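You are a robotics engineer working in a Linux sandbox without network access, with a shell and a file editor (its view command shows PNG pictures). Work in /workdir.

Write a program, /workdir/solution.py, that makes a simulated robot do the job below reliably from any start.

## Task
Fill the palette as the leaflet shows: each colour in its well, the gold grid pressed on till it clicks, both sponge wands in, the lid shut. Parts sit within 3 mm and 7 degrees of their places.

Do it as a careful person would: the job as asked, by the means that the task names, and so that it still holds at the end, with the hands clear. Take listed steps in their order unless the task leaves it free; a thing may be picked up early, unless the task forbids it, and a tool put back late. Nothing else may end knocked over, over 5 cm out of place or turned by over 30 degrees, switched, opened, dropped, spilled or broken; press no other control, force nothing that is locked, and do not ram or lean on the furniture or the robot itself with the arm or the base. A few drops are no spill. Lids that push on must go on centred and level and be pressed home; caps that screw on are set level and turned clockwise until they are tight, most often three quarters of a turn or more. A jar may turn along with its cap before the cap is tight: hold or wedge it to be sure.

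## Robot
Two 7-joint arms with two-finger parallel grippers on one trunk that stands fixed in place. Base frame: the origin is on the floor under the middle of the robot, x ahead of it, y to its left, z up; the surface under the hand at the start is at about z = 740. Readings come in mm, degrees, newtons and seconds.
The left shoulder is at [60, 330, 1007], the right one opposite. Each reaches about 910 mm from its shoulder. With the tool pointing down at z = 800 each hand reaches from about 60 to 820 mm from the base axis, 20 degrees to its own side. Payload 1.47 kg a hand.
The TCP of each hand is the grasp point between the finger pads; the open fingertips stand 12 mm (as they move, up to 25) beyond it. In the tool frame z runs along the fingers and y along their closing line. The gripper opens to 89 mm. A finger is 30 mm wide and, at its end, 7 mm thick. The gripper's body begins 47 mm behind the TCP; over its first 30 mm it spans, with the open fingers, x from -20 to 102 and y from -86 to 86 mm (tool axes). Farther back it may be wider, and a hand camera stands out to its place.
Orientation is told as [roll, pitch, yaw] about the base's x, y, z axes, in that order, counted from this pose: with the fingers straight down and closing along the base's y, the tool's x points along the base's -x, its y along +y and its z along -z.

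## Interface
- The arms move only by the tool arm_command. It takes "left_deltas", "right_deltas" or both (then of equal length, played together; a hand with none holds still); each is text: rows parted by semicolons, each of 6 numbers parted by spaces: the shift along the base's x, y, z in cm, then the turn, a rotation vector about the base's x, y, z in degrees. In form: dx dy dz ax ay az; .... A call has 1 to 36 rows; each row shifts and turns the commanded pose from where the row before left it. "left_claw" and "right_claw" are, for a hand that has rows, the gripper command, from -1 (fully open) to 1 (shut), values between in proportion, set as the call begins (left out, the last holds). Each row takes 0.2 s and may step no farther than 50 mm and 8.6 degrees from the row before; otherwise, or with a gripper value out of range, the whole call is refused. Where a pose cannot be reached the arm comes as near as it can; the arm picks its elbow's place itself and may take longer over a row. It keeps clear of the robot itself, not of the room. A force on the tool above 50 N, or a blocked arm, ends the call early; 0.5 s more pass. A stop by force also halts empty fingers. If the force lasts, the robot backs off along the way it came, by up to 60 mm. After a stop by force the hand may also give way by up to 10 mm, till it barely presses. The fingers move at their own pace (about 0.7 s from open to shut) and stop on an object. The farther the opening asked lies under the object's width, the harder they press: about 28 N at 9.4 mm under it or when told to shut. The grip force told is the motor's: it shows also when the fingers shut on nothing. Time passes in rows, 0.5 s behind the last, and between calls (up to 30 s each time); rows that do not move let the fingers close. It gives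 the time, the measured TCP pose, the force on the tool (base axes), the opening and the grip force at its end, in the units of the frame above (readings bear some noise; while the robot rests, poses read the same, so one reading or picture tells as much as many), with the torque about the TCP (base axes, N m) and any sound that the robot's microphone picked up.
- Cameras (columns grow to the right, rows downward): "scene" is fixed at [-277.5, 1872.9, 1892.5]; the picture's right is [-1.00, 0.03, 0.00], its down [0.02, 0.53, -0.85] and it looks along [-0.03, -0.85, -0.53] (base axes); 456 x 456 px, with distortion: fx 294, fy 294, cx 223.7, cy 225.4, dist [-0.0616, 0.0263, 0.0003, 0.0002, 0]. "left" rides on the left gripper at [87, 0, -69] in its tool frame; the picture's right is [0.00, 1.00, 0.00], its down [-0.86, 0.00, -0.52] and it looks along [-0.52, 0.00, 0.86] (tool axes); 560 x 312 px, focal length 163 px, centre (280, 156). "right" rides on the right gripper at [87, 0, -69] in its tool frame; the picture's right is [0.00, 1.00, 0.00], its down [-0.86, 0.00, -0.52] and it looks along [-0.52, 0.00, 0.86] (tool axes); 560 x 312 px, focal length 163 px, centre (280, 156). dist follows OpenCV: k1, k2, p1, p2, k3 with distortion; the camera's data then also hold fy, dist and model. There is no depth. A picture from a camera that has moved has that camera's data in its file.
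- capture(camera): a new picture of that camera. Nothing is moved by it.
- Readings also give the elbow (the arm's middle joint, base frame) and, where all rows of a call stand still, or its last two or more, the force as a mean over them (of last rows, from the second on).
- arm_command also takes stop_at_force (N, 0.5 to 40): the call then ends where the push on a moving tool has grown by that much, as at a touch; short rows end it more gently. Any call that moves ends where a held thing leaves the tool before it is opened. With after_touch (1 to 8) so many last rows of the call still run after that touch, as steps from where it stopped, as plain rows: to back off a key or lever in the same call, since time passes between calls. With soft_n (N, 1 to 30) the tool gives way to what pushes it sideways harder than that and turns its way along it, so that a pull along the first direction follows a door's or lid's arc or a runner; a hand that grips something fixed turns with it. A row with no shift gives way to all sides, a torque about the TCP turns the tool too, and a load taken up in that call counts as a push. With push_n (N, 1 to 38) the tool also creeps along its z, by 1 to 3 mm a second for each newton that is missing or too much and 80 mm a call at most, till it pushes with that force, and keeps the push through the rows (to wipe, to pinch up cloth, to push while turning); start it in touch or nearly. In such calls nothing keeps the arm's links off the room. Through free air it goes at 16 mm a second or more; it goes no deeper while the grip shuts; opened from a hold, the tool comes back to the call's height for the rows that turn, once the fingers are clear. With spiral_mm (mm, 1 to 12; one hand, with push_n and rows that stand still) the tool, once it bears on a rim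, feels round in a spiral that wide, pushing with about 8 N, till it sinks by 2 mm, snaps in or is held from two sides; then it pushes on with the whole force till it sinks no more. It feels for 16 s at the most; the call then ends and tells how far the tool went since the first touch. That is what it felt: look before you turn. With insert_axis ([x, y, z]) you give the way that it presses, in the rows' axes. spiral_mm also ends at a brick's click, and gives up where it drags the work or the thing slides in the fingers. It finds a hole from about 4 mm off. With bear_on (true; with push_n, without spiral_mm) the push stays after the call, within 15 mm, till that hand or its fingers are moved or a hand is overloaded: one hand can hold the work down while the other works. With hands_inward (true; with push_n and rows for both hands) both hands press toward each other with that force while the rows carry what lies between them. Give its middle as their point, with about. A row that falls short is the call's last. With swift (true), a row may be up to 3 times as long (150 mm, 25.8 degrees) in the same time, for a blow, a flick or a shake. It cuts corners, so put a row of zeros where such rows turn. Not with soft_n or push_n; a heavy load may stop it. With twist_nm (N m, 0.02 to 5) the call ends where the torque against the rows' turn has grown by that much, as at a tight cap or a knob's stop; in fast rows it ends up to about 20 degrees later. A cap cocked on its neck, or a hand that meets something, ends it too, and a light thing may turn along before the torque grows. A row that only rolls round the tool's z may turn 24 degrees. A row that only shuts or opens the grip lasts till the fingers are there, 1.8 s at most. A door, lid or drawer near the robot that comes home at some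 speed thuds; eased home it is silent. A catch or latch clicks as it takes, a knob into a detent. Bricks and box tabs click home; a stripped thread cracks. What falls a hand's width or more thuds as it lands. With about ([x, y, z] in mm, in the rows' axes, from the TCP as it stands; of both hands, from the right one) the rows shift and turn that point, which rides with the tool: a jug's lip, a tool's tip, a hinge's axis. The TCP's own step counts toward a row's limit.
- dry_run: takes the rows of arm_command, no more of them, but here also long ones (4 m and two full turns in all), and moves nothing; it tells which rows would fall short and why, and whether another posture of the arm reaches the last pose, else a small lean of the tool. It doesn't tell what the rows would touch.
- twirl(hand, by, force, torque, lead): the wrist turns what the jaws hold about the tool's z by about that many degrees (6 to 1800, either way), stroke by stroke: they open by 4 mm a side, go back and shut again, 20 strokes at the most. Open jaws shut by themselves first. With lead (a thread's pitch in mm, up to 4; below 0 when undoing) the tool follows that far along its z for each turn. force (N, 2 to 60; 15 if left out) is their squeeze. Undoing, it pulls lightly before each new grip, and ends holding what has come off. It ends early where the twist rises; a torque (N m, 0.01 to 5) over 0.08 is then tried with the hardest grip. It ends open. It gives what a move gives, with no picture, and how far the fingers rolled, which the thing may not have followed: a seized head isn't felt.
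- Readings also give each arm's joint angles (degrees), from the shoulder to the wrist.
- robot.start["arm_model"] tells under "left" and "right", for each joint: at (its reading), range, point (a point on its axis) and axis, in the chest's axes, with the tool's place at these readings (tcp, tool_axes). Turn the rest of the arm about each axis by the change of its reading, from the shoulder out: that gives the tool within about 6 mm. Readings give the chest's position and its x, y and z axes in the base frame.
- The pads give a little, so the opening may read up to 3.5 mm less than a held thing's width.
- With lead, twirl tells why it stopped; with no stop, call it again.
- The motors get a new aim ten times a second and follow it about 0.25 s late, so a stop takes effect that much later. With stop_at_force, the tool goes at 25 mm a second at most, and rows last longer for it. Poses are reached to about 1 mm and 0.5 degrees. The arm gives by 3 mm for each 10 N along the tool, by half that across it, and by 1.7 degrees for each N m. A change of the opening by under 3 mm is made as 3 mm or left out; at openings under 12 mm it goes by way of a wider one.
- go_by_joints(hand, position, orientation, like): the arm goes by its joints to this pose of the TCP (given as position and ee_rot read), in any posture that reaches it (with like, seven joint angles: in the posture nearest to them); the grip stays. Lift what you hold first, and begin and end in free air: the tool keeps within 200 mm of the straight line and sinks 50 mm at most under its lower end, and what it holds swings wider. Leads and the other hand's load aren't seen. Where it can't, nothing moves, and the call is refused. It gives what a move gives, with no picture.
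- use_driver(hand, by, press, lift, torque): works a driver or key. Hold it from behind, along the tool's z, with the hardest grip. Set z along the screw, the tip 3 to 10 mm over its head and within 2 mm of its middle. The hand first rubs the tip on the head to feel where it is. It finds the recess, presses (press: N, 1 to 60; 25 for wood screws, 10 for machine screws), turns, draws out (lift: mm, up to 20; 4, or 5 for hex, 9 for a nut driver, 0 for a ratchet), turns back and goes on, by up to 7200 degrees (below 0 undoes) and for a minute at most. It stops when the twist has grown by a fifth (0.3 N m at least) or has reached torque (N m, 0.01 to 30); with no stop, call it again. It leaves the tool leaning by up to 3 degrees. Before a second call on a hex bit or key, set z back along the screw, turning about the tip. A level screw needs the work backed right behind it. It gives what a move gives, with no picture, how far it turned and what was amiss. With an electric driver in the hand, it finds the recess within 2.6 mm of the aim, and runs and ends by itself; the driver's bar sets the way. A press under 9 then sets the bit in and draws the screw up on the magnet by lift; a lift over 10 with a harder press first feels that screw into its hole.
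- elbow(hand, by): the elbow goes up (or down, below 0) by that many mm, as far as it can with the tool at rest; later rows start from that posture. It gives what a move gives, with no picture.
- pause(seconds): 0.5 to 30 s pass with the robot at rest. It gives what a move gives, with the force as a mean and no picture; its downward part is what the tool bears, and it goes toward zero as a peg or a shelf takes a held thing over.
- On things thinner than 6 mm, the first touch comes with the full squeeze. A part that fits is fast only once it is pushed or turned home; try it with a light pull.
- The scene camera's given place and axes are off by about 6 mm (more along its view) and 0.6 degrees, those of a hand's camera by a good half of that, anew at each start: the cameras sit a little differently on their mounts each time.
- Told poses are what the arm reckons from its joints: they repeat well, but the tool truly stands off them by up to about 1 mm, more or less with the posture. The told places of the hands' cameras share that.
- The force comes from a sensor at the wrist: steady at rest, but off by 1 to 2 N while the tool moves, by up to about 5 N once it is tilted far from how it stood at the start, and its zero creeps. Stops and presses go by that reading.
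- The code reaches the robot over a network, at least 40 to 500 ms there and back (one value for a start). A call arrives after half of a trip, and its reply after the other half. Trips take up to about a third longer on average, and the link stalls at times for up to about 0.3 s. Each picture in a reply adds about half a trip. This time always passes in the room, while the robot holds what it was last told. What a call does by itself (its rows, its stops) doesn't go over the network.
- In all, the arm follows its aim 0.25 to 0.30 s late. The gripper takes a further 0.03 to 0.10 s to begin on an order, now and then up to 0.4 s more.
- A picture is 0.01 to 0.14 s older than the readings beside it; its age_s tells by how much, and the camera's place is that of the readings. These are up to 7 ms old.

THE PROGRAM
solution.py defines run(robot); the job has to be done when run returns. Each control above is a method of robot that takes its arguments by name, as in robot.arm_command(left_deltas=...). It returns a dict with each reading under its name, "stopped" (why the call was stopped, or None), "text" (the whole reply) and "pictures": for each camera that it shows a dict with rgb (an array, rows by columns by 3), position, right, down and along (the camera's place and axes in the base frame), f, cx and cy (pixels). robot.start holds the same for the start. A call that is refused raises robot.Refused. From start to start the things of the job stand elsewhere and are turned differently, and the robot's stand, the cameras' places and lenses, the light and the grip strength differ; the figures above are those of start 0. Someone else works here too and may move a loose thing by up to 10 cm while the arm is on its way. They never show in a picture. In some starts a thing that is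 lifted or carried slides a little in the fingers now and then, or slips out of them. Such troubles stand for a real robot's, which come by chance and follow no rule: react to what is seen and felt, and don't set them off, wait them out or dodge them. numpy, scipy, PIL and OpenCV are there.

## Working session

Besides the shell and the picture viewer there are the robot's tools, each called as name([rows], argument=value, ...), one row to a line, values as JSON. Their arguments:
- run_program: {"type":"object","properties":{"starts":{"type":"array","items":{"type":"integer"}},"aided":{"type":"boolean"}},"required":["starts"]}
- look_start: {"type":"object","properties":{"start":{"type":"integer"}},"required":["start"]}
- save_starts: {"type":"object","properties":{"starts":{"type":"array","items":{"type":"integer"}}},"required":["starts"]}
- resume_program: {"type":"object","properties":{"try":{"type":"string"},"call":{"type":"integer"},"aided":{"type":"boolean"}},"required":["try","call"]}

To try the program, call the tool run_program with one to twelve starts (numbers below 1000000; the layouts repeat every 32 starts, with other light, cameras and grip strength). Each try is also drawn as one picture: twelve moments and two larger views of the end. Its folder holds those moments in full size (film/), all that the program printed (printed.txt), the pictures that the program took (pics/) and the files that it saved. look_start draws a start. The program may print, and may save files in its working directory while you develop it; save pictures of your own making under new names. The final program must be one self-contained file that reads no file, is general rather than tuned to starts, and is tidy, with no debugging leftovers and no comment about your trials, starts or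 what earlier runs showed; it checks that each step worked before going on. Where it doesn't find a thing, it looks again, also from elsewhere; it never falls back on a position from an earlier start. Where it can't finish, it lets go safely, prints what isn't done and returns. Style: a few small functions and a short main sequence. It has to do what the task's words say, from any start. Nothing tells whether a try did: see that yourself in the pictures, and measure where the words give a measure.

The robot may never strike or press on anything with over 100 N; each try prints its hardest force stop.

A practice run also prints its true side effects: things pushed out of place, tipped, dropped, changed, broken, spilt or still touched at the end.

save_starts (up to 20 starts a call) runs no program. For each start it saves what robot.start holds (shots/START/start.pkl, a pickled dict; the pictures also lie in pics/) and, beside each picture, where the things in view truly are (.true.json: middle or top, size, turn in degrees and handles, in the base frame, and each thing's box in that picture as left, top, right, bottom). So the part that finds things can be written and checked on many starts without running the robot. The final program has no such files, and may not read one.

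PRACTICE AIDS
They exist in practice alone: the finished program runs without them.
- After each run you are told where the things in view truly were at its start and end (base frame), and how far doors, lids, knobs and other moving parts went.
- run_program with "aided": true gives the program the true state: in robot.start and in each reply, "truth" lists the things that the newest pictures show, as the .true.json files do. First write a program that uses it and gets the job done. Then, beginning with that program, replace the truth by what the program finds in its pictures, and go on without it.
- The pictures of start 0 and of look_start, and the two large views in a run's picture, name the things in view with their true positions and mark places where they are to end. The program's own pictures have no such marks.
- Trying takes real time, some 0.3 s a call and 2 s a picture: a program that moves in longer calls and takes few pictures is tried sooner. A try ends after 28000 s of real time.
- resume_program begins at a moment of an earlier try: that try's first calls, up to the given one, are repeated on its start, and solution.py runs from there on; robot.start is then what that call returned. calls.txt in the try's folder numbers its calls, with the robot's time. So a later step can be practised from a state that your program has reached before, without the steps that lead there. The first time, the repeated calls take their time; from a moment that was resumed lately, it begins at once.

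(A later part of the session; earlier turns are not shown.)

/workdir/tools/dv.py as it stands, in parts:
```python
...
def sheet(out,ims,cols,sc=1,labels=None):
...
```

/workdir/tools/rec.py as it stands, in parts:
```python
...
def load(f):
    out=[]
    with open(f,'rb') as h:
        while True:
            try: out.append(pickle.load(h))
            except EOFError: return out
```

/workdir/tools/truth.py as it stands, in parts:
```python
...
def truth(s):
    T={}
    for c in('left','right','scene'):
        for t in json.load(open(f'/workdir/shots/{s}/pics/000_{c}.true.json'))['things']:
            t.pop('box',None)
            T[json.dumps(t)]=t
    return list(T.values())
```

run_program(starts=[7])

```text
start 7: the program ran to its end; ended at 35 s after 22 calls; force stops 0; side effects: none; picture: runs/015_start7/film.png
truly, at the start (base frame, mm): cream colour pan middle [686.0, -161.0, 744.0], turned 160.0 degrees; yellow colour pan middle [309.0, -149.0, 744.0], turned -66.0 degrees; orange colour pan middle [691.0, -434.0, 744.0], turned -23.0 degrees; pink colour pan middle [353.0, 65.0, 744.0], turned 167.0 degrees; red colour pan middle [678.0, -294.0, 744.0], turned 26.0 degrees; brown colour pan middle [510.0, -296.0, 744.0], turned -180.0 degrees; green colour pan middle [368.0, -193.0, 744.0], turned -22.0 degrees; blue colour pan middle [556.0, -49.0, 744.0], turned 173.0 degrees; purple colour pan middle [481.0, -351.0, 744.0], turned -54.0 degrees; sponge wand middle [564.0, -375.0, 755.0], turned -175.0 degrees; sponge wand middle [607.0, -371.0, 755.0], turned -175.0 degrees; gold grid middle [524.0, 63.0, 744.0], turned 159.0 degrees; balm stick middle [346.0, 200.0, 771.0], turned -84.0 degrees; serum bottle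 middle [476.0, 200.0, 778.0], turned -84.0 degrees; cream jar middle [411.0, 200.0, 760.0], turned -84.0 degrees; applicator rest middle [585.0, -373.0, 748.0], turned -85.0 degrees
truly, at the end (base frame, mm): cream colour pan middle [686.0, -161.0, 744.0], turned 160.0 degrees; yellow colour pan middle [309.0, -149.0, 744.0], turned -66.0 degrees; orange colour pan middle [691.0, -434.0, 744.0], turned -23.0 degrees; pink colour pan middle [353.0, 65.0, 744.0], turned 167.0 degrees; red colour pan middle [678.0, -294.0, 744.0], turned 26.0 degrees; brown colour pan middle [510.0, -296.0, 744.0], turned -180.0 degrees; green colour pan middle [368.0, -193.0, 744.0], turned -22.0 degrees; blue colour pan middle [556.0, -49.0, 744.0], turned 173.0 degrees; purple colour pan middle [481.0, -351.0, 744.0], turned -54.0 degrees; sponge wand middle [564.0, -375.0, 755.0], turned -175.0 degrees; sponge wand middle [607.0, -371.0, 755.0], turned -175.0 degrees; gold grid middle [524.0, 63.0, 744.0], turned 159.0 degrees; palette case middle [522.0, -170.0, 754.0], turned -90.0 degrees; palette lid middle [631.0, -170.0, 839.0], turned to 112.0 degrees (shut 0.0, open 112.0); applicator rest middle [585.0, -373.0, 748.0], turned -85.0 degrees; leaflet middle [839.0, -234.0, 873.0], turned -90.0 degrees
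truly, parts that move: palette lid turns from 0 (shut) to 112 (open) degrees: 112 at the start, 112 to 112 on the way, 112 at the end
   5  73  15] [ 194. -269. 1266.] [ 6.009e+02 -1.507e+02  9.914e+02 -1.800e+02  1.000e-01  4.000e-01] 12.5
like [22 19 -5 88  2 73 17] [24 19 -7 88  3 73 17] [ 196. -276. 1266.] [ 6.009e+02 -1.507e+02  9.913e+02 -1.801e+02  0.000e+00  4.000e-01] 13.5
el -5 [24 19 -7 88  3 73 17] [ 196. -276. 1266.] [ 6.009e+02 -1.506e+02  9.912e+02 -1.801e+02  0.000e+00  5.000e-01] 14.4
el -10 [ 48  23 -38  88  15  74   9] [ 185. -237. 1260.] [ 6.008e+02 -1.509e+02  9.911e+02 -1.800e+02  1.000e-01  5.000e-01] 15.7
el -20 [ 63  31 -60  87  27  78   1] [ 178. -195. 1245.] [ 6.008e+02 -1.501e+02  9.913e+02 -1.799e+02  1.000e-01  4.000e-01] 16.9
el 10 [ 60  28 -54  87  24  77   3] [ 180. -207. 1250.] [ 6.012e+02 -1.507e+02  9.912e+02 -1.801e+02  0.000e+00  4.000e-01] 17.9
el 200 [20 19 -2 88  1 73 18] [ 197. -282. 1267.] [ 6.012e+02 -1.507e+02  9.915e+02 -1.801e+02  0.000e+00  4.000e-01] 19.5
b [ 23 -12   4 132   1  60 -64] [  52. -329. 1305.] [ 4.193e+02 -1.497e+02  9.488e+02 -8.980e+01 -0.000e+00  3.000e-01] 22.6
like [ 27 -11   0 132   0  60 -64] [ 22 -11   4 132   1  60 -64] [  53. -329. 1305.] [ 4.195e+02 -1.497e+02  9.488e+02 -8.990e+01 -0.000e+00  4.000e-01] 23.5
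like [ 11 -12  15 132   4  60 -67] [ 11 -12  15 132   4  60 -66] [  48. -319. 1304.] [ 4.193e+02 -1.497e+02  9.487e+02 -8.990e+01 -0.000e+00  4.000e-01] 24.6
el -5 [ 11 -12  14 132   4  60 -66] [  48. -319. 1304.] [ 4.195e+02 -1.498e+02  9.488e+02 -8.990e+01 -0.000e+00  4.000e-01] 25.5
el -10 [-21 -16  44 132  13  61 -74] [  31. -280. 1299.] [ 4.195e+02 -1.495e+02  9.487e+02 -8.990e+01 -0.000e+00  4.000e-01] 26.8
el 200 [  5 -12  20 132   5  60 -68] [  45. -313. 1304.] [ 4.194e+02 -1.498e+02  9.486e+02 -8.990e+01 -0.000e+00  4.000e-01] 28.1
c [   5   11   18  125   -5   45 -134] [ 163. -305. 1285.] [ 5.005e+02 -1.497e+02  8.494e+02 -2.010e+01 -3.000e-01  1.000e-01] 30.7
like [  22   10    0  125    0   45 -137] [  23   10   -1  125    0   45 -138] [ 157. -290. 1286.] [ 5.006e+02 -1.502e+02  8.495e+02 -2.020e+01 -2.000e-01  1.000e-01] 31.8
like [  37   11  -15  125    4   45 -140] [  34   11  -12  125    3   45 -140] [ 153. -280. 1285.] [ 5.004e+02 -1.500e+02  8.494e+02 -2.020e+01 -2.000e-01  1.000e-01] 32.8
like [  22   10    0  125    0   45 -137] [  27   10   -5  125    1   45 -138] [ 155. -286. 1286.] [ 5.004e+02 -1.500e+02  8.495e+02 -2.020e+01 -2.000e-01  1.000e-01] 33.8
el -10 [  66   15  -45  125   14   46 -148] [ 139. -245. 1281.] [ 5.005e+02 -1.498e+02  8.494e+02 -2.020e+01 -2.000e-01  1.000e-01] 35.4
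```

```bash
cd /workdir && ls && cat src/p1_base.py src/p2_find.py
```

```text
__pycache__
core.py
dev.py
pics
runs
shots
solution.py
src
start0
tools
view
"""Fills an eye shadow palette: nine colour pans, the gold grid, two sponge wands, then the lid.

Lengths are in mm and angles in degrees. A pose of a hand is (x, y, z, yaw, lean about x,
lean about y); a place of a thing is (x, y, z of its top, yaw).
"""
import itertools

import cv2
import numpy as np
from scipy.ndimage import map_coordinates
from scipy.optimize import least_squares, linear_sum_assignment
from scipy.spatial.transform import Rotation

DOWN = np.diag([-1.0, 1.0, -1.0])
SHOULDERS = {"left": np.array([60.0, 330.0, 1007.0]), "right": np.array([60.0, -330.0, 1007.0])}
TABLE = 740.0
CASE_TOP = TABLE + 12
PAN_HEIGHT = 8.0
PITCH = 38.0


class Trouble(Exception):
    """A step went wrong; the message says what."""


def turn(*vector):
    return Rotation.from_rotvec(vector, degrees=True).as_matrix()


def dot(first, second):
    return (first * second).sum(-1, keepdims=True)


def unit(vectors):
    return vectors / np.linalg.norm(vectors, axis=-1, keepdims=True)


def wrap(angle, period=360.0):
    return (angle + period / 2) % period - period / 2


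def at(place, x=0.0, y=0.0, z=0.0):
    """The point that lies at x, y, z in the axes of a place."""
    return place[:3] + turn(0, 0, place[3]) @ (x, y, z)


def make_pose(point, yaw, lean=(0.0, 0.0)):
    return np.array([*point[:3], yaw, *lean[:2]], float)


def axes_of(pose):
    """The tool's axes at one pose or at many."""
    pose = np.asarray(pose)
    lean = Rotation.from_rotvec(pose[..., [4, 5, 3]] * (1, 1, 0), degrees=True)
    yaw = Rotation.from_rotvec(pose[..., [4, 5, 3]] * (0, 0, 1), degrees=True)
    return (lean * yaw).as_matrix() @ DOWN


def tip_of(opening):
    """How far the fingertips stand beyond the TCP."""
    return np.interp(opening, (0, 8, 28, 36, 45, 60, 89), (24.7, 25.2, 25.4, 24.8, 24.0, 21.4, 12.9))


def hand_blocks(opening):
    """The hand as blocks (x from, to, y from, to, z from, to) in the tool's axes."""
    half, tip = opening / 2, tip_of(opening)
    finger = [(-15, 15, half, half + width, tip - back, tip - front)
              for width, front, back in ((8, 0, 12), (12, 12, 38), (19, 38, 54), (32, 54, 62), (46, 62, 105))]
    mirrored = [(a, b, -d, -c, e, f) for a, b, c, d, e, f in finger]
    body = [(-25, 25, -53, 53, -85, -47), (-37, 37, -53, 53, -135, -85), (-55, -35, -17, 17, -120, -80),
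            (20, 108, -17, 17, -100, -64), (-41, 41, -24, 24, -290, -135), (-24, 24, -41, 41, -290, -135)]
    return np.array(finger + mirrored + body, float)


class View:
    """A picture of a hand's camera, with the geometry to measure in it."""

    def __init__(self, picture, tcp, tool, opening, mount=np.zeros(6)):
        self.rgb = np.asarray(picture["rgb"], np.float32)
        self.told = np.array(picture["position"], float)
        self.told_axes = np.array([picture["right"], picture["down"], picture["along"]], float).T
        self.focal, self.middle = picture["f"], np.array([picture["cx"], picture["cy"]]) - 0.5
        self.tcp, self.tool, self.opening = tcp, tool, opening
        self.set_mount(mount)
        self.free = self.beside_hand()
        self.tone = np.log((self.rgb + 8) / (self.bench_colour() + 8))

    def set_mount(self, mount):
        """Corrects the camera's told place by a shift and a turn in its own axes."""
        self.eye = self.told + self.told_axes @ mount[:3]
        self.axes = self.told_axes @ turn(*mount[3:])

    def project(self, points):
        local = (points - self.eye) @ self.axes
        return self.middle + self.focal * local[..., :2] / np.maximum(local[..., 2:], 1e-3)

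    def lift(self, pixels, height):
        """Where the rays through pixels meet a level plane."""
        flat = (np.asarray(pixels, float) - self.middle) / self.focal
        rays = np.concatenate([flat, np.ones_like(flat[..., :1])], -1) @ self.axes.T
        return self.eye + rays * (height - self.eye[2]) / np.minimum(rays[..., 2:], -1e-3)

    def beside_hand(self):
        """1 in the pixels that the hand does not hide, else 0."""
        free = np.ones(self.rgb.shape[:2], np.uint8)
        for block in hand_blocks(self.opening)[:11]:
            corners = np.array(list(itertools.product(*block.reshape(3, 2))))
            pixels = self.project(self.tcp + corners @ self.tool.T)
            cv2.fillConvexPoly(free, cv2.convexHull(pixels.round().astype(np.int32)), 0)
        return free

    def bench_colour(self):
        """The colour of the bare bench: the commonest tint among the lighter pixels that show it."""
        pixels = np.stack(np.mgrid[:self.rgb.shape[0]:3, :self.rgb.shape[1]:3][::-1], -1)
        spots = self.lift(pixels, TABLE)
        near = (self.free[::3, ::3] > 0) & (np.linalg.norm(spots - self.eye, axis=-1) < 2.2 * (self.eye[2] - TABLE) + 60)
        colours = self.rgb[::3, ::3][near]
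        colours = colours[colours.sum(1) > 0.6 * np.percentile(colours.sum(1), 80)]
        logs = np.log(colours + 8)
        tints = logs - logs.mean(1, keepdims=True)
        apart = np.linalg.norm(tints - np.median(tints, 0), axis=1)
        return np.median(colours[apart <= np.median(apart)], 0)

    def sample(self, points):
        """The tones (log colour against the bench's) at a mesh of points, and which are in sight."""
        pixels = self.project(points).astype(np.float32)
        tones = cv2.remap(self.tone, pixels, None, cv2.INTER_LINEAR)
        seen = cv2.remap(self.free, pixels, None, cv2.INTER_NEAREST) > 0
        return tones, seen & ((points - self.eye) @ self.axes[:, 2] > 5)


def mesh(place, half_x, half_y, step):
    """Level points round a place, x along the rows' count and y along the columns'."""
    x, y = np.meshgrid(np.arange(-half_x, half_x + step / 2, step), np.arange(-half_y, half_y + step / 2, step),
                       indexing="ij")
    return place[:3] + np.stack([x, y, 0 * x], -1) @ turn(0, 0, place[3]).T
def best_match(marks, points, pattern, yaws):
    """The place where a pattern (a function of x and y, above 0 inside) fits a map of marks best."""
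    step = np.linalg.norm(points[1, 0] - points[0, 0])
    best = (-np.inf, None)
    for yaw in yaws:
        local = mesh(np.array([0, 0, 0, -yaw]), 132, 132, step)
        kernel = pattern(local[..., 0], local[..., 1]).astype(np.float32)
        fit = cv2.filter2D(marks.astype(np.float32), -1, kernel / np.abs(kernel).sum(), borderType=cv2.BORDER_CONSTANT)
        if fit.max() > best[0]:
            best = (fit.max(), np.array([*points[np.unravel_index(fit.argmax(), fit.shape)], yaw]))
    return best


def case_pattern(x, y):
    outside = np.maximum(np.abs(x + 16.5) - 77.5, np.abs(y) - 61)
    return (outside < 0) - 1.0 * ((outside > 6) & (outside < 34))


def spot_case(views):
    """Roughly where the black case's middle well is, or None."""
    points = mesh(np.array([540, 0, CASE_TOP, 0]), 360, 480, 3)
    dark, count = 0, 1e-6
    for view in views:
        tones, seen = view.sample(points)
        dark, count = dark + seen * np.where(tones.mean(-1) < -0.65, 1, -1), count + seen
    fit, place = best_match(dark / count, points, case_pattern, range(-20, 21, 4))
    return place if fit > 0.6 else None
```

```bash
cd /workdir && cat src/p3_move.py src/p4_bench.py
```

```text
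def posture(side, poses):
    """With the elbow up: how far the arm is stretched, and how far its last joint is from its end."""
    tool = axes_of(poses)
    fingers = tool[..., 2]
    wrist = poses[..., :3] - 247 * fingers - SHOULDERS[side]
    forearm = wrist
    for _ in range(3):
        offset = unit(forearm - fingers * dot(forearm, fingers))
        offset = offset * np.sign(dot(offset, wrist))
        line = wrist - 76 * offset
        span = np.linalg.norm(line, axis=-1, keepdims=True)
        bend = np.arccos(np.clip((span ** 2 + 351 ** 2 - 298 ** 2) / (702 * span), -1, 1)) + 0.22
        up = unit(np.array([0, 0, 1]) - line * line[..., 2:] / span ** 2)
        forearm = np.cos(bend) * line / span - np.sin(bend) * up
    roll = np.degrees(np.arctan2(dot(np.cross(tool[..., 0], offset), fingers), dot(tool[..., 0], offset)))[..., 0]
    guess = poses[..., 3] - middle_yaw(side, poses)
    return span[..., 0], 180 - np.abs(guess + wrap(roll - guess))


def within_reach(side, poses, least_slack=12.0):
    span, slack = posture(side, np.asarray(poses))
    return bool(np.all((span < 640) & (span > 190) & (slack > least_slack)))


def middle_yaw(side, points):
    """The yaw at which the last joint is in the middle of its range."""
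    away = points[..., :2] - SHOULDERS[side][:2]
    return np.degrees(np.arctan2(away[..., 1], away[..., 0])) + (180 if side == "left" else -180)


def for_arm(side, pose):
    """The same pose, its yaw counted so that the last joint is inside its range."""
    middle = middle_yaw(side, pose)
    return make_pose(pose, middle + wrap(pose[3] - middle), pose[4:])


def between(start, goal, stride=40.0):
    """Poses from behind the start to the goal, each a short row from the last."""
    change = goal - start
    count = max(np.linalg.norm(change[:3]) / stride, (abs(change[3]) + np.linalg.norm(change[4:])) / 8, 1)
    return np.linspace(start, goal, int(np.ceil(count)) + 1)[1:]


def along(poses, stride=40.0):
    return np.concatenate([between(a, b, stride) for a, b in zip(poses, poses[1:])])


def block(place, x, y, z, axes=None):
    """A box as (middle, axes, half sizes), from its spans in the axes of a place."""
    axes = turn(0, 0, place[3]) @ (np.eye(3) if axes is None else axes)
    spans = np.array([x, y, z], float)
    return place[:3] + axes @ spans.mean(1), axes, np.ptp(spans, axis=1) / 2


def gaps(poses, parts, boxes):
    """The least gap at each pose between the hand's blocks and the boxes, by separating axes."""
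    poses = np.atleast_2d(poses)
    middles, frames, halves = (np.array(column) for column in zip(*boxes))
    tool = axes_of(poses)
    ours, theirs = np.broadcast_arrays(tool.swapaxes(1, 2)[:, None], frames.swapaxes(1, 2)[None])
    crossed = unit(np.cross(ours[:, :, :, None], theirs[:, :, None]).reshape(*ours.shape[:2], 9, 3) + 1e-9)
    lines = np.concatenate([ours, theirs, crossed], 2)
    in_tool = lines @ tool[:, None]
    spans = parts.reshape(-1, 3, 2)
    apart = in_tool @ spans.mean(2).T + lines @ (poses[:, None, :3] - middles)[..., None]
    widths = np.abs(in_tool) @ np.ptp(spans, axis=2).T / 2 + np.abs(lines @ frames) @ halves[..., None]
    return (np.abs(apart) - widths).max(2).min((1, 2))


class Hand:
    """One arm with its gripper and camera."""

    def __init__(self, robot, side):
        self.robot, self.side, self.reply = robot, side, robot.start
        self.mount = np.zeros(6)
        self.load = []
        self.aim = self.pose()

    def read(self, name):
        return np.array(self.reply[f"{self.side}_{name}"], float)

    def opening(self):
        return float(self.read("grip_width"))

    def tool(self):
        return Rotation.from_euler("xyz", self.read("ee_rot"), degrees=True).as_matrix() @ DOWN

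    def pose(self):
        """The measured pose, its yaw counted on through whole turns as the last joint tells."""
        point, tool = self.read("position"), self.tool()
        sideways = np.cross((0, 0, -1), tool[:, 2])
        lean = unit(sideways + 1e-12) * np.degrees(np.arcsin(np.linalg.norm(sideways)))
        level = turn(*-lean) @ tool
        guess = middle_yaw(self.side, point) + (1 if self.side == "left" else -1) * self.read("joint angles")[6]
        return make_pose(point, guess + wrap(np.degrees(np.arctan2(-level[0, 1], level[1, 1])) - guess), lean)

    def parts(self, opening=None):
        return np.array([*hand_blocks(self.opening() if opening is None else opening), *self.load])

    def rows(self, poses):
        poses = np.array([self.aim, *poses])
        axes = axes_of(poses)
        turns = Rotation.from_matrix(axes[1:] @ axes[:-1].swapaxes(1, 2)).as_rotvec(degrees=True)
        rows = np.hstack([np.diff(poses[:, :3], axis=0) / 10, turns])
        return {f"{self.side}_deltas": "; ".join(" ".join(f"{value:.4f}" for value in row) for row in rows)}

    def play(self, poses, opening=None, **options):
        """One call of the arm. Tells whether it was stopped."""
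        if opening is not None:
            options[f"{self.side}_claw"] = float(np.clip(1 - opening / 44.5, -1, 1))
        self.reply = self.robot.arm_command(**self.rows(poses), **options)
        miss = self.pose() - poses[-1]
        arrived = not self.reply["stopped"] and np.abs(miss).max() < 2.5
        self.aim = poses[-1] + 0.25 * miss if arrived else self.pose()
        return bool(self.reply["stopped"])

    def follow(self, goals, opening=None, stride=40.0):
        """Goes through the goals in straight lines, and on again where the arm fell short."""
        poses = list(along([self.aim, *goals], stride))
        setbacks = 0
        while poses:
            part, poses = poses[:34], poses[34:]
            if self.play([*part, part[-1]], opening):
                raise Trouble(f"the {self.side} hand was stopped on its way")
            if np.abs(self.aim - part[-1]).max() > 2.5:
                setbacks += 1
                if setbacks > 3:
                    raise Trouble(f"the {self.side} hand fell short of a pose")
                nearest = np.argmin([np.linalg.norm(pose - self.aim) for pose in part])
                self.raise_elbow()
                poses = [*between(self.aim, part[nearest], stride), *part[nearest + 1:], *poses]

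    def shift(self, x=0.0, y=0.0, z=0.0, stride=25.0):
        self.follow([self.aim + (x, y, z, 0, 0, 0)], stride=stride)

    def touch(self, goal, force=3.0):
        """Creeps toward the goal. Tells whether something was touched first."""
        return self.play(between(self.aim, goal, max(1.5, np.linalg.norm((goal - self.aim)[:3]) / 35)),
                         stop_at_force=force)

    def grip(self, opening):
        self.play([self.aim] * 3, opening)
        return self.opening()

    def raise_elbow(self):
        self.reply = self.robot.elbow(hand=self.side, by=200)
        self.aim = self.pose()

    def elbow_is_askew(self):
        """Whether the elbow has wandered out of the upright plane through shoulder and wrist."""
        wrist = self.read("position") - 247 * self.tool()[:, 2] - SHOULDERS[self.side]
        return abs(unit(np.cross(wrist, (0, 0, 1))) @ (self.read("elbow") - SHOULDERS[self.side])) > 50

    def can_follow(self, goals):
        """Asks the robot whether the arm would get through these goals."""
        poses = along([self.aim, *goals])
        skip = -(-len(poses) // 36)
        answer = self.robot.dry_run(**self.rows(poses[::-skip][::-1]))
        return not any("fall short" in key for key in answer)

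    def view_of(self, reply):
        return View(reply["pictures"][self.side], self.read("position"), self.tool(), self.opening(), self.mount)

    def look(self):
        return self.view_of(self.robot.capture(camera=self.side))
HINGE = (65.5, 0.0, 10.0)
LID_LENGTH = 166.0
LID_OPEN = 112.0


class Bench:
    """What is known of the things on the bench, and the ways between them."""

    def __init__(self, case):
        self.case = case
        self.lid = LID_OPEN
        self.leaflet = 204.0
        self.pans = {}
        self.grid = None
        self.wands = []

    def boxes(self, but=None):
        """Everything that a hand keeps clear of."""
        case = self.case
        hinge = np.array([*at(case, *HINGE), case[3]])
        foot = np.array([*at(case, self.leaflet, 0, -12), case[3]])
        boxes = [block(case, (-109, 84), (-85, 85), (-12, -6)), block(case, (-100, 68), (-67, 67), (-12, 8)),
                 block(hinge, (-LID_LENGTH, 4), (-62, 62), (-2, 3), turn(0, self.lid, 0)),
                 block(foot, (0, 100), (-330, 330), (0, 320), turn(0, 27, 0)),
                 block(case, (-215, 115), (345, 560), (-12, 82)),
                 block(case, (-400, 500), (-500, -415), (-12, 900))]
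        boxes += [block(pan, (-14, 14), (-14, 14), (-8, 0)) for pan in self.pans.values() if pan is not but]
        boxes += [block(wand, (-45, 45), (-16, 16), (-18, 2)) for wand in self.wands if wand is not but]
        if self.grid is not None and self.grid is not but:
            boxes.append(block(self.grid, (-61, 61), (-61, 61), (-8, 0)))
        return boxes

    def detours(self, start, goal):
        """Ways from a pose to another, the shortest first: straight, round the case's front, over the lid."""
        spots = [start[:3], goal[:3]] + [at(self.case, x, y) for x in (-130, -40, 110) for y in (-190, 0, 190)]
        ways = [[goal]]
        for height in (max(start[2], goal[2]), TABLE + 140, TABLE + 235):
            ends = [make_pose([*pose[:2], max(height, pose[2])], pose[3], pose[4:]) for pose in (start, goal)]
            ways.append([*ends, goal])
            for spot in spots:
                first, last = (make_pose([*spot[:2], height], pose[3], pose[4:]) for pose in (start, goal))
                ways += [[ends[0], *middle, ends[1], goal] for middle in ([first], [last], [first, last])]
        return sorted(ways, key=lambda way: sum(np.linalg.norm(step[:3]) + abs(step[3]) + 10 * step.any()
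                                                for step in np.diff([start, *way], axis=0)))

    def ways(self, hand, goal, opening=None):
        """The ways to a pose that keep clear of things and within the arm's reach."""
        boxes = self.boxes()
        parts = np.vstack([hand.parts(), hand.parts(opening)])
        margin = min(14.0, gaps([hand.aim, goal], parts, boxes).min() - 1.5)
        slack = min(12.0, posture(hand.side, hand.aim)[1] - 2)
        for way in self.detours(hand.aim, goal):
            poses = along([hand.aim, *way], 15)
            if within_reach(hand.side, poses, slack) and gaps(poses, parts, boxes).min() > margin:
                yield way

    def travel(self, hand, goal, opening=None):
        way = next(self.ways(hand, for_arm(hand.side, goal), opening), None)
        if way is None:
            raise Trouble(f"no clear way for the {hand.side} hand")
        hand.follow(way, opening, 30.0 if hand.load else 45.0)
        if hand.elbow_is_askew():
            hand.raise_elbow()

    def pose(self, x, y, height, yaw, lean=(0.0, 0.0)):
        """A pose given in the case's axes, at a height over the bench."""
        return make_pose([*at(self.case, x, y)[:2], TABLE + height], self.case[3] + yaw, lean)

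    def park(self, hand):
        side = 520.0 if hand.side == "left" else self.case[1] - 280
        self.travel(hand, make_pose((340, side, TABLE + 290), 70 if hand.side == "left" else -60))


TOURS = {
    "right": [(-90, -20, 210, -260), (40, -100, 220, -180), (-110, -60, 170, -100), (-20, -190, 200, -20),
              (-130, 0, 110, -10, (0, 15)), (0, 0, 90, 0)],
    "left": [(-110, 190, 200, 20), (20, 170, 220, 180), (-90, 180, 150, 100), (-20, 170, 120, 10)],
}
```

```bash
cd /workdir && cat solution.py tools/dv.py tools/rec.py tools/cal0.py && sed -n 1,200p dev.py
```

```text
import sys,time; sys.path[:0]=['/workdir','/workdir/tools']
from core import *
from rec import Rec
from dev import Kin,rpy
def slide(K,q,j3):
    q=q.copy(); p,R,_,_=K.fk(q)
    for it in range(80):
        t,Q,P,A=K.fk(q); J=np.vstack([np.cross(A,t-P).T,A.T,np.eye(7)[2]]); e=np.r_[p-t,Rot.from_matrix(R@Q.T).as_rotvec(),np.radians(np.clip(j3-q[2],-3,3))]
        q=q+np.degrees(np.linalg.solve(J,e))
    return q
Rot=Rotation
def run(robot):
    robot=Rec(robot)
    L,R=Hand(robot,'left'),Hand(robot,'right')
    K=Kin(robot.start,'right')
    b=Bench(spot_case([h.view_of(robot.start) for h in (L,R)]))
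    b.park(L)
    def show(t): print(t,R.read('joint angles').round().astype(int),R.read('elbow').round(),R.pose().round(1),R.reply['clock'])
    def reset(j3):
        q=slide(K,R.read('joint angles'),j3)
        R.reply=robot.go_by_joints(hand='right',position=R.read('position').tolist(),orientation=R.read('ee_rot').tolist(),like=q.round(2).tolist()); R.aim=R.pose()
        show(f'like {q.round().astype(int)}')
    def el(d):
        R.reply=robot.elbow(hand='right',by=d); R.aim=R.pose(); show(f'el {d}')
    R.follow([for_arm('right',make_pose((600,-150,990),-180))]); show('a')
    reset(0); reset(-15); reset(-5); 
    el(-5); el(-10); el(-20); el(10); el(200)
    R.follow([make_pose((420,-150,950),-90)]); show('b')
    reset(0); reset(15); el(-5); el(-10); el(200)
    R.follow([make_pose((500,-150,850),-20)]); show('c')
    reset(0); reset(-15); reset(0); el(-10)
import sys,pickle,glob,os; sys.path[:0]=['/workdir','/workdir/tools']
import numpy as np,cv2
def build():
    s='\n\n'.join(open(f).read().rstrip('\n')+'\n' for f in sorted(glob.glob('/workdir/src/p*.py')))
    open('/workdir/core.py','w').write(s)
build()
from core import *
from truth import truth
def pkl_view(f,mount=np.zeros(6)):
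    p=pickle.load(open(f,'rb')); v=View(p,p['tcp'],p['R'],p['w'],np.array(mount,float)); v.truth=p.get('truth'); return v
def start_views(s):
    d=pickle.load(open(f'/workdir/shots/{s}/start.pkl','rb'))
    return [View(d['pictures'][h],np.array(d[h+'_position']),Rotation.from_euler('xyz',d[h+'_ee_rot'],degrees=True).as_matrix()@DOWN,d[h+'_grip_width']) for h in('left','right')]
def sheet(out,ims,cols,sc=1,labels=None):
    h=max(i.shape[0] for i in ims);w=max(i.shape[1] for i in ims);o=[]
    for k,i in enumerate(ims):
        i=np.clip(i,0,255).astype(np.uint8)
        if i.ndim==2:i=np.dstack([i]*3)
        b=np.zeros((h,w,3),np.uint8);b[:i.shape[0],:i.shape[1]]=i
        b=cv2.resize(b,None,fx=sc,fy=sc,interpolation=cv2.INTER_CUBIC if sc>=1 else cv2.INTER_AREA)
        if labels: cv2.putText(b,str(labels[k]),(3,14),0,.5,(255,255,0),1)
        o.append(b)
    while len(o)%cols:o.append(o[0]*0)
    cv2.imwrite(out,np.vstack([np.hstack(o[i:i+cols]) for i in range(0,len(o),cols)])[...,::-1])
def case_true(s):
    for t in truth(s%32):
        c=t['centre']
        if t['name']=='palette case': return np.array([c[0]+13.5,c[1]])
    for t in truth(s%32):
        c=t['centre']
        if t['name']=='palette lid': return np.array([c[0]-109+13.5,c[1]])
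        if t['name']=='balm stick': return np.array([c[0]+176+13.5,c[1]-370])
"""dev proxy: logs every call, pickles replies for offline replay"""
import pickle,time,numpy as np
class Rec:
    def __init__(s,robot,name='log.pkl'):
        s._r=robot; s.start=robot.start; s.Refused=robot.Refused; s.f=open(name,'wb'); s.n=0; s.t=open('trace.txt','w')
        pickle.dump(('start',{},robot.start),s.f)
    def __getattr__(s,k):
        def call(**a):
            r=getattr(s._r,k)(**a); s.n+=1
            pickle.dump((k,a,r),s.f); s.f.flush()
            h=a.get('hand') or a.get('camera') or ('left' if 'left_deltas' in a else 'right')
            if h+'_position' in r:
                n=len(a.get(h+'_deltas','').split(';'))
                print(s.n,k,h,n,{x:(round(y,2) if isinstance(y,float) else y) for x,y in a.items() if 'deltas' not in x and x not in('hand','camera')},r['clock'],r[h+'_position'],r[h+'_ee_rot'],'F',r[h+'_contact_force'],'w',r[h+'_grip_width'],'J',[round(v) for v in r[h+'_joint angles']],'E',[round(v) for v in r[h+'_elbow']],(r['stopped'] or '')[:90],r.get('heard',''),file=s.t,flush=True)
            else: print(s.n,k,h,r.get('text','')[:200].replace('\n',' '),file=s.t,flush=True)
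            return r
        return call
def load(f):
    out=[]
    with open(f,'rb') as h:
        while True:
            try: out.append(pickle.load(h))
            except EOFError: return out
import sys,glob; sys.path.insert(0,'/workdir/tools')
from geo import *
from truth import *
from scipy.optimize import least_squares
from scipy.spatial.transform import Rotation as Rot
from scipy.ndimage import map_coordinates
def corr(pic,x):
    A=np.array([pic['right'],pic['down'],pic['along']]).T
    B=A@Rot.from_rotvec(np.radians(x[3:6])).as_matrix()
    q=dict(pic); q['position']=pic['position']+A@x[:3]; q['right'],q['down'],q['along']=B.T
    if len(x)>6: q['f']=pic['f']+x[6]
    return q
def centroid(pic,c):
    uv=project(pic,c)
    if (c-pic['position'])@pic['along']<20 or not(15<uv[0]<545 and 15<uv[1]<297): return None
    im=rect(pic,c+[-35,-35,0],[0,.25,0],[.25,0,0],281,281).astype(float)
    col=np.median(im[130:150,130:150].reshape(-1,3),0)
    ch=col-col.mean()
    if np.linalg.norm(ch)<35: return None
    bg=np.median(im.reshape(-1,3),0); bg/=np.linalg.norm(bg)
    ch=col-(col@bg)*bg
    a=(im@ch)/(ch@ch)
    n,lab=cv2.connectedComponents((a>.5).astype(np.uint8))
    m=lab==lab[140,140]
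    area=m.sum()/16
    if not 620<area<820: return None
    i,j=np.nonzero(m)
    P=c+[i.mean()*.25-35,j.mean()*.25-35,0]
    return project(pic,P),area
def calib(files,s,focal=False):
    pans=[np.array(t['centre'])+[0,0,4] for t in truth(s) if 'pan' in t['name']]
    pics=[load(f) for f in files]
    x=np.zeros(7 if focal else 6)
    for it in range(2):
        obs=[(k,j,*o) for k,p in enumerate(pics) for j,c in enumerate(pans) if (o:=centroid(corr(p,x),c))]
        def res(y):
            x=y[:-18];d=y[-18:].reshape(9,2)
            return np.concatenate([project(corr(pics[k],x),pans[j]+[*d[j],0])-uv for k,j,uv,a in obs]+[d.ravel()*0.6])
        r=least_squares(res,np.r_[x,np.zeros(18)],loss='soft_l1',f_scale=.4); x=r.x[:-18]
    return x,r,obs
if __name__=='__main__':
  for h in 'rl':
    for focal in(0,1):
        x,r,obs=calib(sorted(glob.glob(f'runs/006_start6/{h}*.pkl')),6,focal)
        print(h,x.round(2),len(obs),'rms',r.fun[:-18].std(),np.sqrt(np.median([o[3] for o in obs])),r.x[-18:].round(1))
    e=r.fun[:-18].reshape(-1,2)
    for k in sorted(set(o[0] for o in obs)):
        m=[o[0]==k for o in obs]; print(k,sum(m),e[m].mean(0).round(2),e[m].std(0).round(2))
import numpy as np, cv2, pickle, os
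from scipy.spatial.transform import Rotation as Rot
R0=np.diag([-1.,1,-1])
def ori(roll=0,pitch=0,yaw=0): return Rot.from_euler('xyz',[roll,pitch,yaw],degrees=True).as_matrix()@R0
class Arm:
    def __init__(s,robot,side,sh):
        s.robot=robot;s.side=side;s.sh=sh
    @property
    def r(s): return s.sh['r']
    @property
    def p(s): return np.array(s.r[s.side+'_position'],float)
    @property
    def R(s): return ori(*s.r[s.side+'_ee_rot'])
    @property
    def F(s): return np.array(s.r[s.side+'_contact_force'],float)
    @property
    def w(s): return s.r[s.side+'_grip_width']
    def info(s,tag=''):
        r=s.r;k=s.side
        print(tag,k,'t',r['clock'],r[k+'_position'],r[k+'_ee_rot'],'F',r[k+'_contact_force'],'T',r[k+'_torque'],'w',r[k+'_grip_width'],r[k+'_gripper_force'],'J',r[k+'_joint angles'],'stop',r['stopped'],{a:b for a,b in r.items() if 'sound' in a})
    def rows(s,rows,claw=None,**kw):
        txt='; '.join(' '.join(f'{v:.4f}' for v in r) for r in rows)
        a={s.side+'_deltas':txt}
        if claw is not None: a[s.side+'_claw']=claw
        s.sh['r']=s.robot.arm_command(**a,**kw)
        return s.r
    def go(s,p,R=None,step=40,claw=None,**kw):
        R=s.R if R is None else R
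        d=np.array(p,float)-s.p; rv=Rot.from_matrix(R@s.R.T).as_rotvec(degrees=True)
        n=int(max(1,np.ceil(np.linalg.norm(d)/step),np.ceil(np.linalg.norm(rv)/8)))
        return s.rows([[*(d/n/10),*(rv/n)]]*n,claw,**kw)
    def grip(s,w,n=4):
        return s.rows([[0]*6]*n,float(np.clip(1-2*w/89,-1,1)))
    def snap(s,name):
        r=s.robot.capture(camera=s.side)
        pic=dict(r['pictures'][s.side]); pic['tcp']=s.p; pic['R']=s.R; pic['w']=s.w; pic['truth']=r.get('truth')
        pickle.dump(pic,open(name+'.pkl','wb'))
        return pic
def arms(robot):
    sh={'r':robot.start}
    return Arm(robot,'left',sh),Arm(robot,'right',sh)
class Kin:
    def __init__(s,start,side):
        m=start['arm_model'][side]; C=np.array(start['chest axes']).T; c=np.array(start['chest position'])
        s.q0=np.array(m['at']); s.lim=np.array(m['range']); s.pt=np.array(m['point'])@C.T+c; s.ax=np.array(m['axis'])@C.T
        s.ax/=np.linalg.norm(s.ax,axis=1)[:,None]
        s.tcp=C@m['tcp']+c; s.R=C@np.array(m['tool_axes']).T; s.sign=1 if side=='left' else -1
    def fk(s,q):
        R=np.eye(3);t=np.zeros(3);P=[];A=[]
        M=Rot.from_rotvec(s.ax*np.radians(q-s.q0)[:,None]).as_matrix()
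        for i in range(7):
            P.append(R@s.pt[i]+t);A.append(R@s.ax[i])
            t=t+R@(s.pt[i]-M[i]@s.pt[i]);R=R@M[i]
        return R@s.tcp+t,R@s.R,np.array(P),np.array(A)
    def ik(s,p,R,out=90):
        p=np.array(p,float);d=p-200*R[:,2]-s.pt[0]; az=np.degrees(np.arctan2(d[1],d[0]))
        n=s.sign*np.array([-d[1],d[0],0])/np.hypot(d[0],d[1])
        yaw=np.degrees(np.arctan2(R[0,1]*-1,R[1,1]))
        q=np.array([-s.sign*az-35,35,40,110,-25,55,0.]); q[6]=(s.sign*(yaw-az)+20)%360-180
        for it in range(60):
            t,Q,P,A=s.fk(q)
            e=np.r_[p-t,200*Rot.from_matrix(R@Q.T).as_rotvec(),0.05*(out-(P[3]-P[0])@n)]
            J=np.vstack([np.cross(A,t-P).T,200*A.T,0.05*np.cross(A,P[3]-P)@n*(np.arange(7)<3)])
            dq=np.degrees(np.linalg.solve(J.T@J+4*np.eye(7),J.T@e))
            q=q+dq*min(1,20/np.abs(dq).max())
            if np.abs(dq).max()<.02:break
        q[6]=(q[6]+180)%360-180
        return q,np.linalg.norm(e[:6]),it
def rpy(R): return Rot.from_matrix(R@R0).as_euler('xyz',degrees=True).tolist()
def joints(A,p,R):
    q,e,_=Kin(A.robot.start,A.side).ik(p,R)
    A.sh['r']=A.robot.go_by_joints(hand=A.side,position=[float(v) for v in p],orientation=rpy(R),like=q.round(2).tolist())
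    print('like',q.round(1),e)
def thing(r,name): return [t for t in r.get('truth',[]) if t['name']==name]
ORDER='cream yellow orange pink red brown green blue purple'.split()
SH={'left':np.array([60,330.]),'right':np.array([60,-330.])}
def az(A,p): d=np.array(p[:2])-SH[A.side]; return np.degrees(np.arctan2(d[1],d[0]))
def yaw_now(A):
    y=A.r[A.side+'_ee_rot'][2]; q7=A.r[A.side+'_joint angles'][6]; s=1 if A.side=='left' else -1
    e=az(A,A.p)+s*(q7+180)
    return y+360*round((e-y)/360)
def travel(A,p,yaw,pitch=0,claw=None,step=45):
    y0=yaw_now(A); p0=A.p; R=A.R; pt0=rpy(ori(0,0,-y0)@R0@R)[1]
    n=int(max(1,np.ceil(np.linalg.norm(np.array(p)-p0)/step),np.ceil((abs(yaw-y0)+abs(pitch-pt0))/8)))
    rows=[]
    for i in range(1,n+1):
        Q=ori(0,pt0+(pitch-pt0)*i/n,y0+(yaw-y0)*i/n)
        rows.append([*((np.array(p)-p0)/n/10),*Rot.from_matrix(Q@R.T).as_rotvec(degrees=True)]); R=Q
    for i in range(0,n,36): A.rows(rows[i:i+36],claw)
    if A.r['stopped'] or np.linalg.norm(A.p-p)>3: A.info('SHORT')
def fine(A,p,R):
    for i in range(3):
        if np.linalg.norm(A.p-p)<.3 and np.linalg.norm(Rot.from_matrix(R@A.R.T).as_rotvec(degrees=True))<.3: break
        A.go(p,R)
    return i
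def cl(w): return float(np.clip(1-2*w/89,-1,1))
def tr(r,name): return [t for t in r.get('truth',[]) if t['name'].startswith(name)]
def extra(r): return {k:v for k,v in r.items() if not k.startswith(('left','right','chest')) and k not in('text','truth','pictures','clock')}
```

View /workdir/start0/pics/000_scene.png

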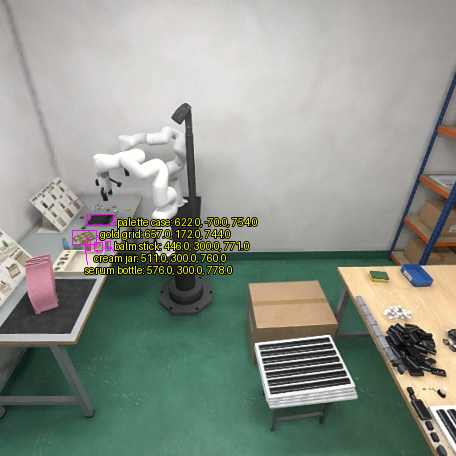

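```bash
cd /workdir && cat > tools/t1.py <<'E'
from dv import *
from rec import load
L=load('/workdir/runs/014_start4/log.pkl')
ims=[]
for k,a,r in L:
    if k=='capture': ims.append(r['pictures'][a['camera']]['rgb'])
sheet('/workdir/view/t.png',ims,3,1,range(len(ims)))
print(L[0][2]['arm_model']['right'])
print([ (t['name'],t['centre'],t.get('turn')) for t in truth(4)])
E
cd tools && python t1.py; cat truth.py
```

```text
{'at': [44.98, -26.39, -35.79, 130.71, -16.01, 71.97, -162.75], 'range': [[-175.0, 175.0], [-116.0, 118.0], [-175.0, 175.0], [-3.0, 181.0], [-175.0, 175.0], [-95.0, 178.0], [-175.0, 175.0]], 'point': [[60.0, -330.0, 0.0], [60.0, -330.0, 0.0], [-32.1, -422.1, 262.5], [16.6, -416.8, 281.4], [356.0, -334.1, 245.7], [356.0, -334.1, 245.7], [428.5, -311.9, 148.6]], 'axis': [[0.0, 0.0, 1.0], [-0.7069, 0.7073, 0.0], [-0.3144, -0.3142, 0.8958], [-0.2027, 0.9441, 0.26], [0.908, 0.2806, -0.311], [-0.296, 0.9552, -0.0022], [-0.0008, -0.0026, -1.0]], 'slides': [False, False, False, False, False, False, False], 'tcp': [428.4, -312.2, -1.2], 'tool_axes': [[-1.0, 0.0006, 0.0008], [0.0006, 1.0, -0.0026], [-0.0008, -0.0026, -1.0]]}
[('cream colour pan', [501.0, 79.0, 744.0], None), ('yellow colour pan', [427.0, 19.0, 744.0], None), ('orange colour pan', [528.0, -272.0, 744.0], None), ('pink colour pan', [564.0, 11.0, 744.0], None), ('red colour pan', [719.0, -353.0, 744.0], None), ('brown colour pan', [572.0, 153.0, 744.0], None), ('green colour pan', [412.0, -297.0, 744.0], None), ('blue colour pan', [443.0, -128.0, 744.0], None), ('purple colour pan', [778.0, -105.0, 744.0], None), ('sponge wand', [575.0, -360.0, 755.0], None), ('sponge wand', [619.0, -363.0, 755.0], None), ('gold grid', [691.0, 103.0, 744.0], None), ('applicator rest', [596.0, -361.0, 748.0], None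), ('palette case', [572.0, -120.0, 754.0], None), ('palette lid', [681.0, -120.0, 839.0], None), ('balm stick', [396.0, 250.0, 771.0], None)]
import json
def truth(s):
    T={}
    for c in('left','right','scene'):
        for t in json.load(open(f'/workdir/shots/{s}/pics/000_{c}.true.json'))['things']:
            t.pop('box',None)
            T[json.dumps(t)]=t
    return list(T.values())
```

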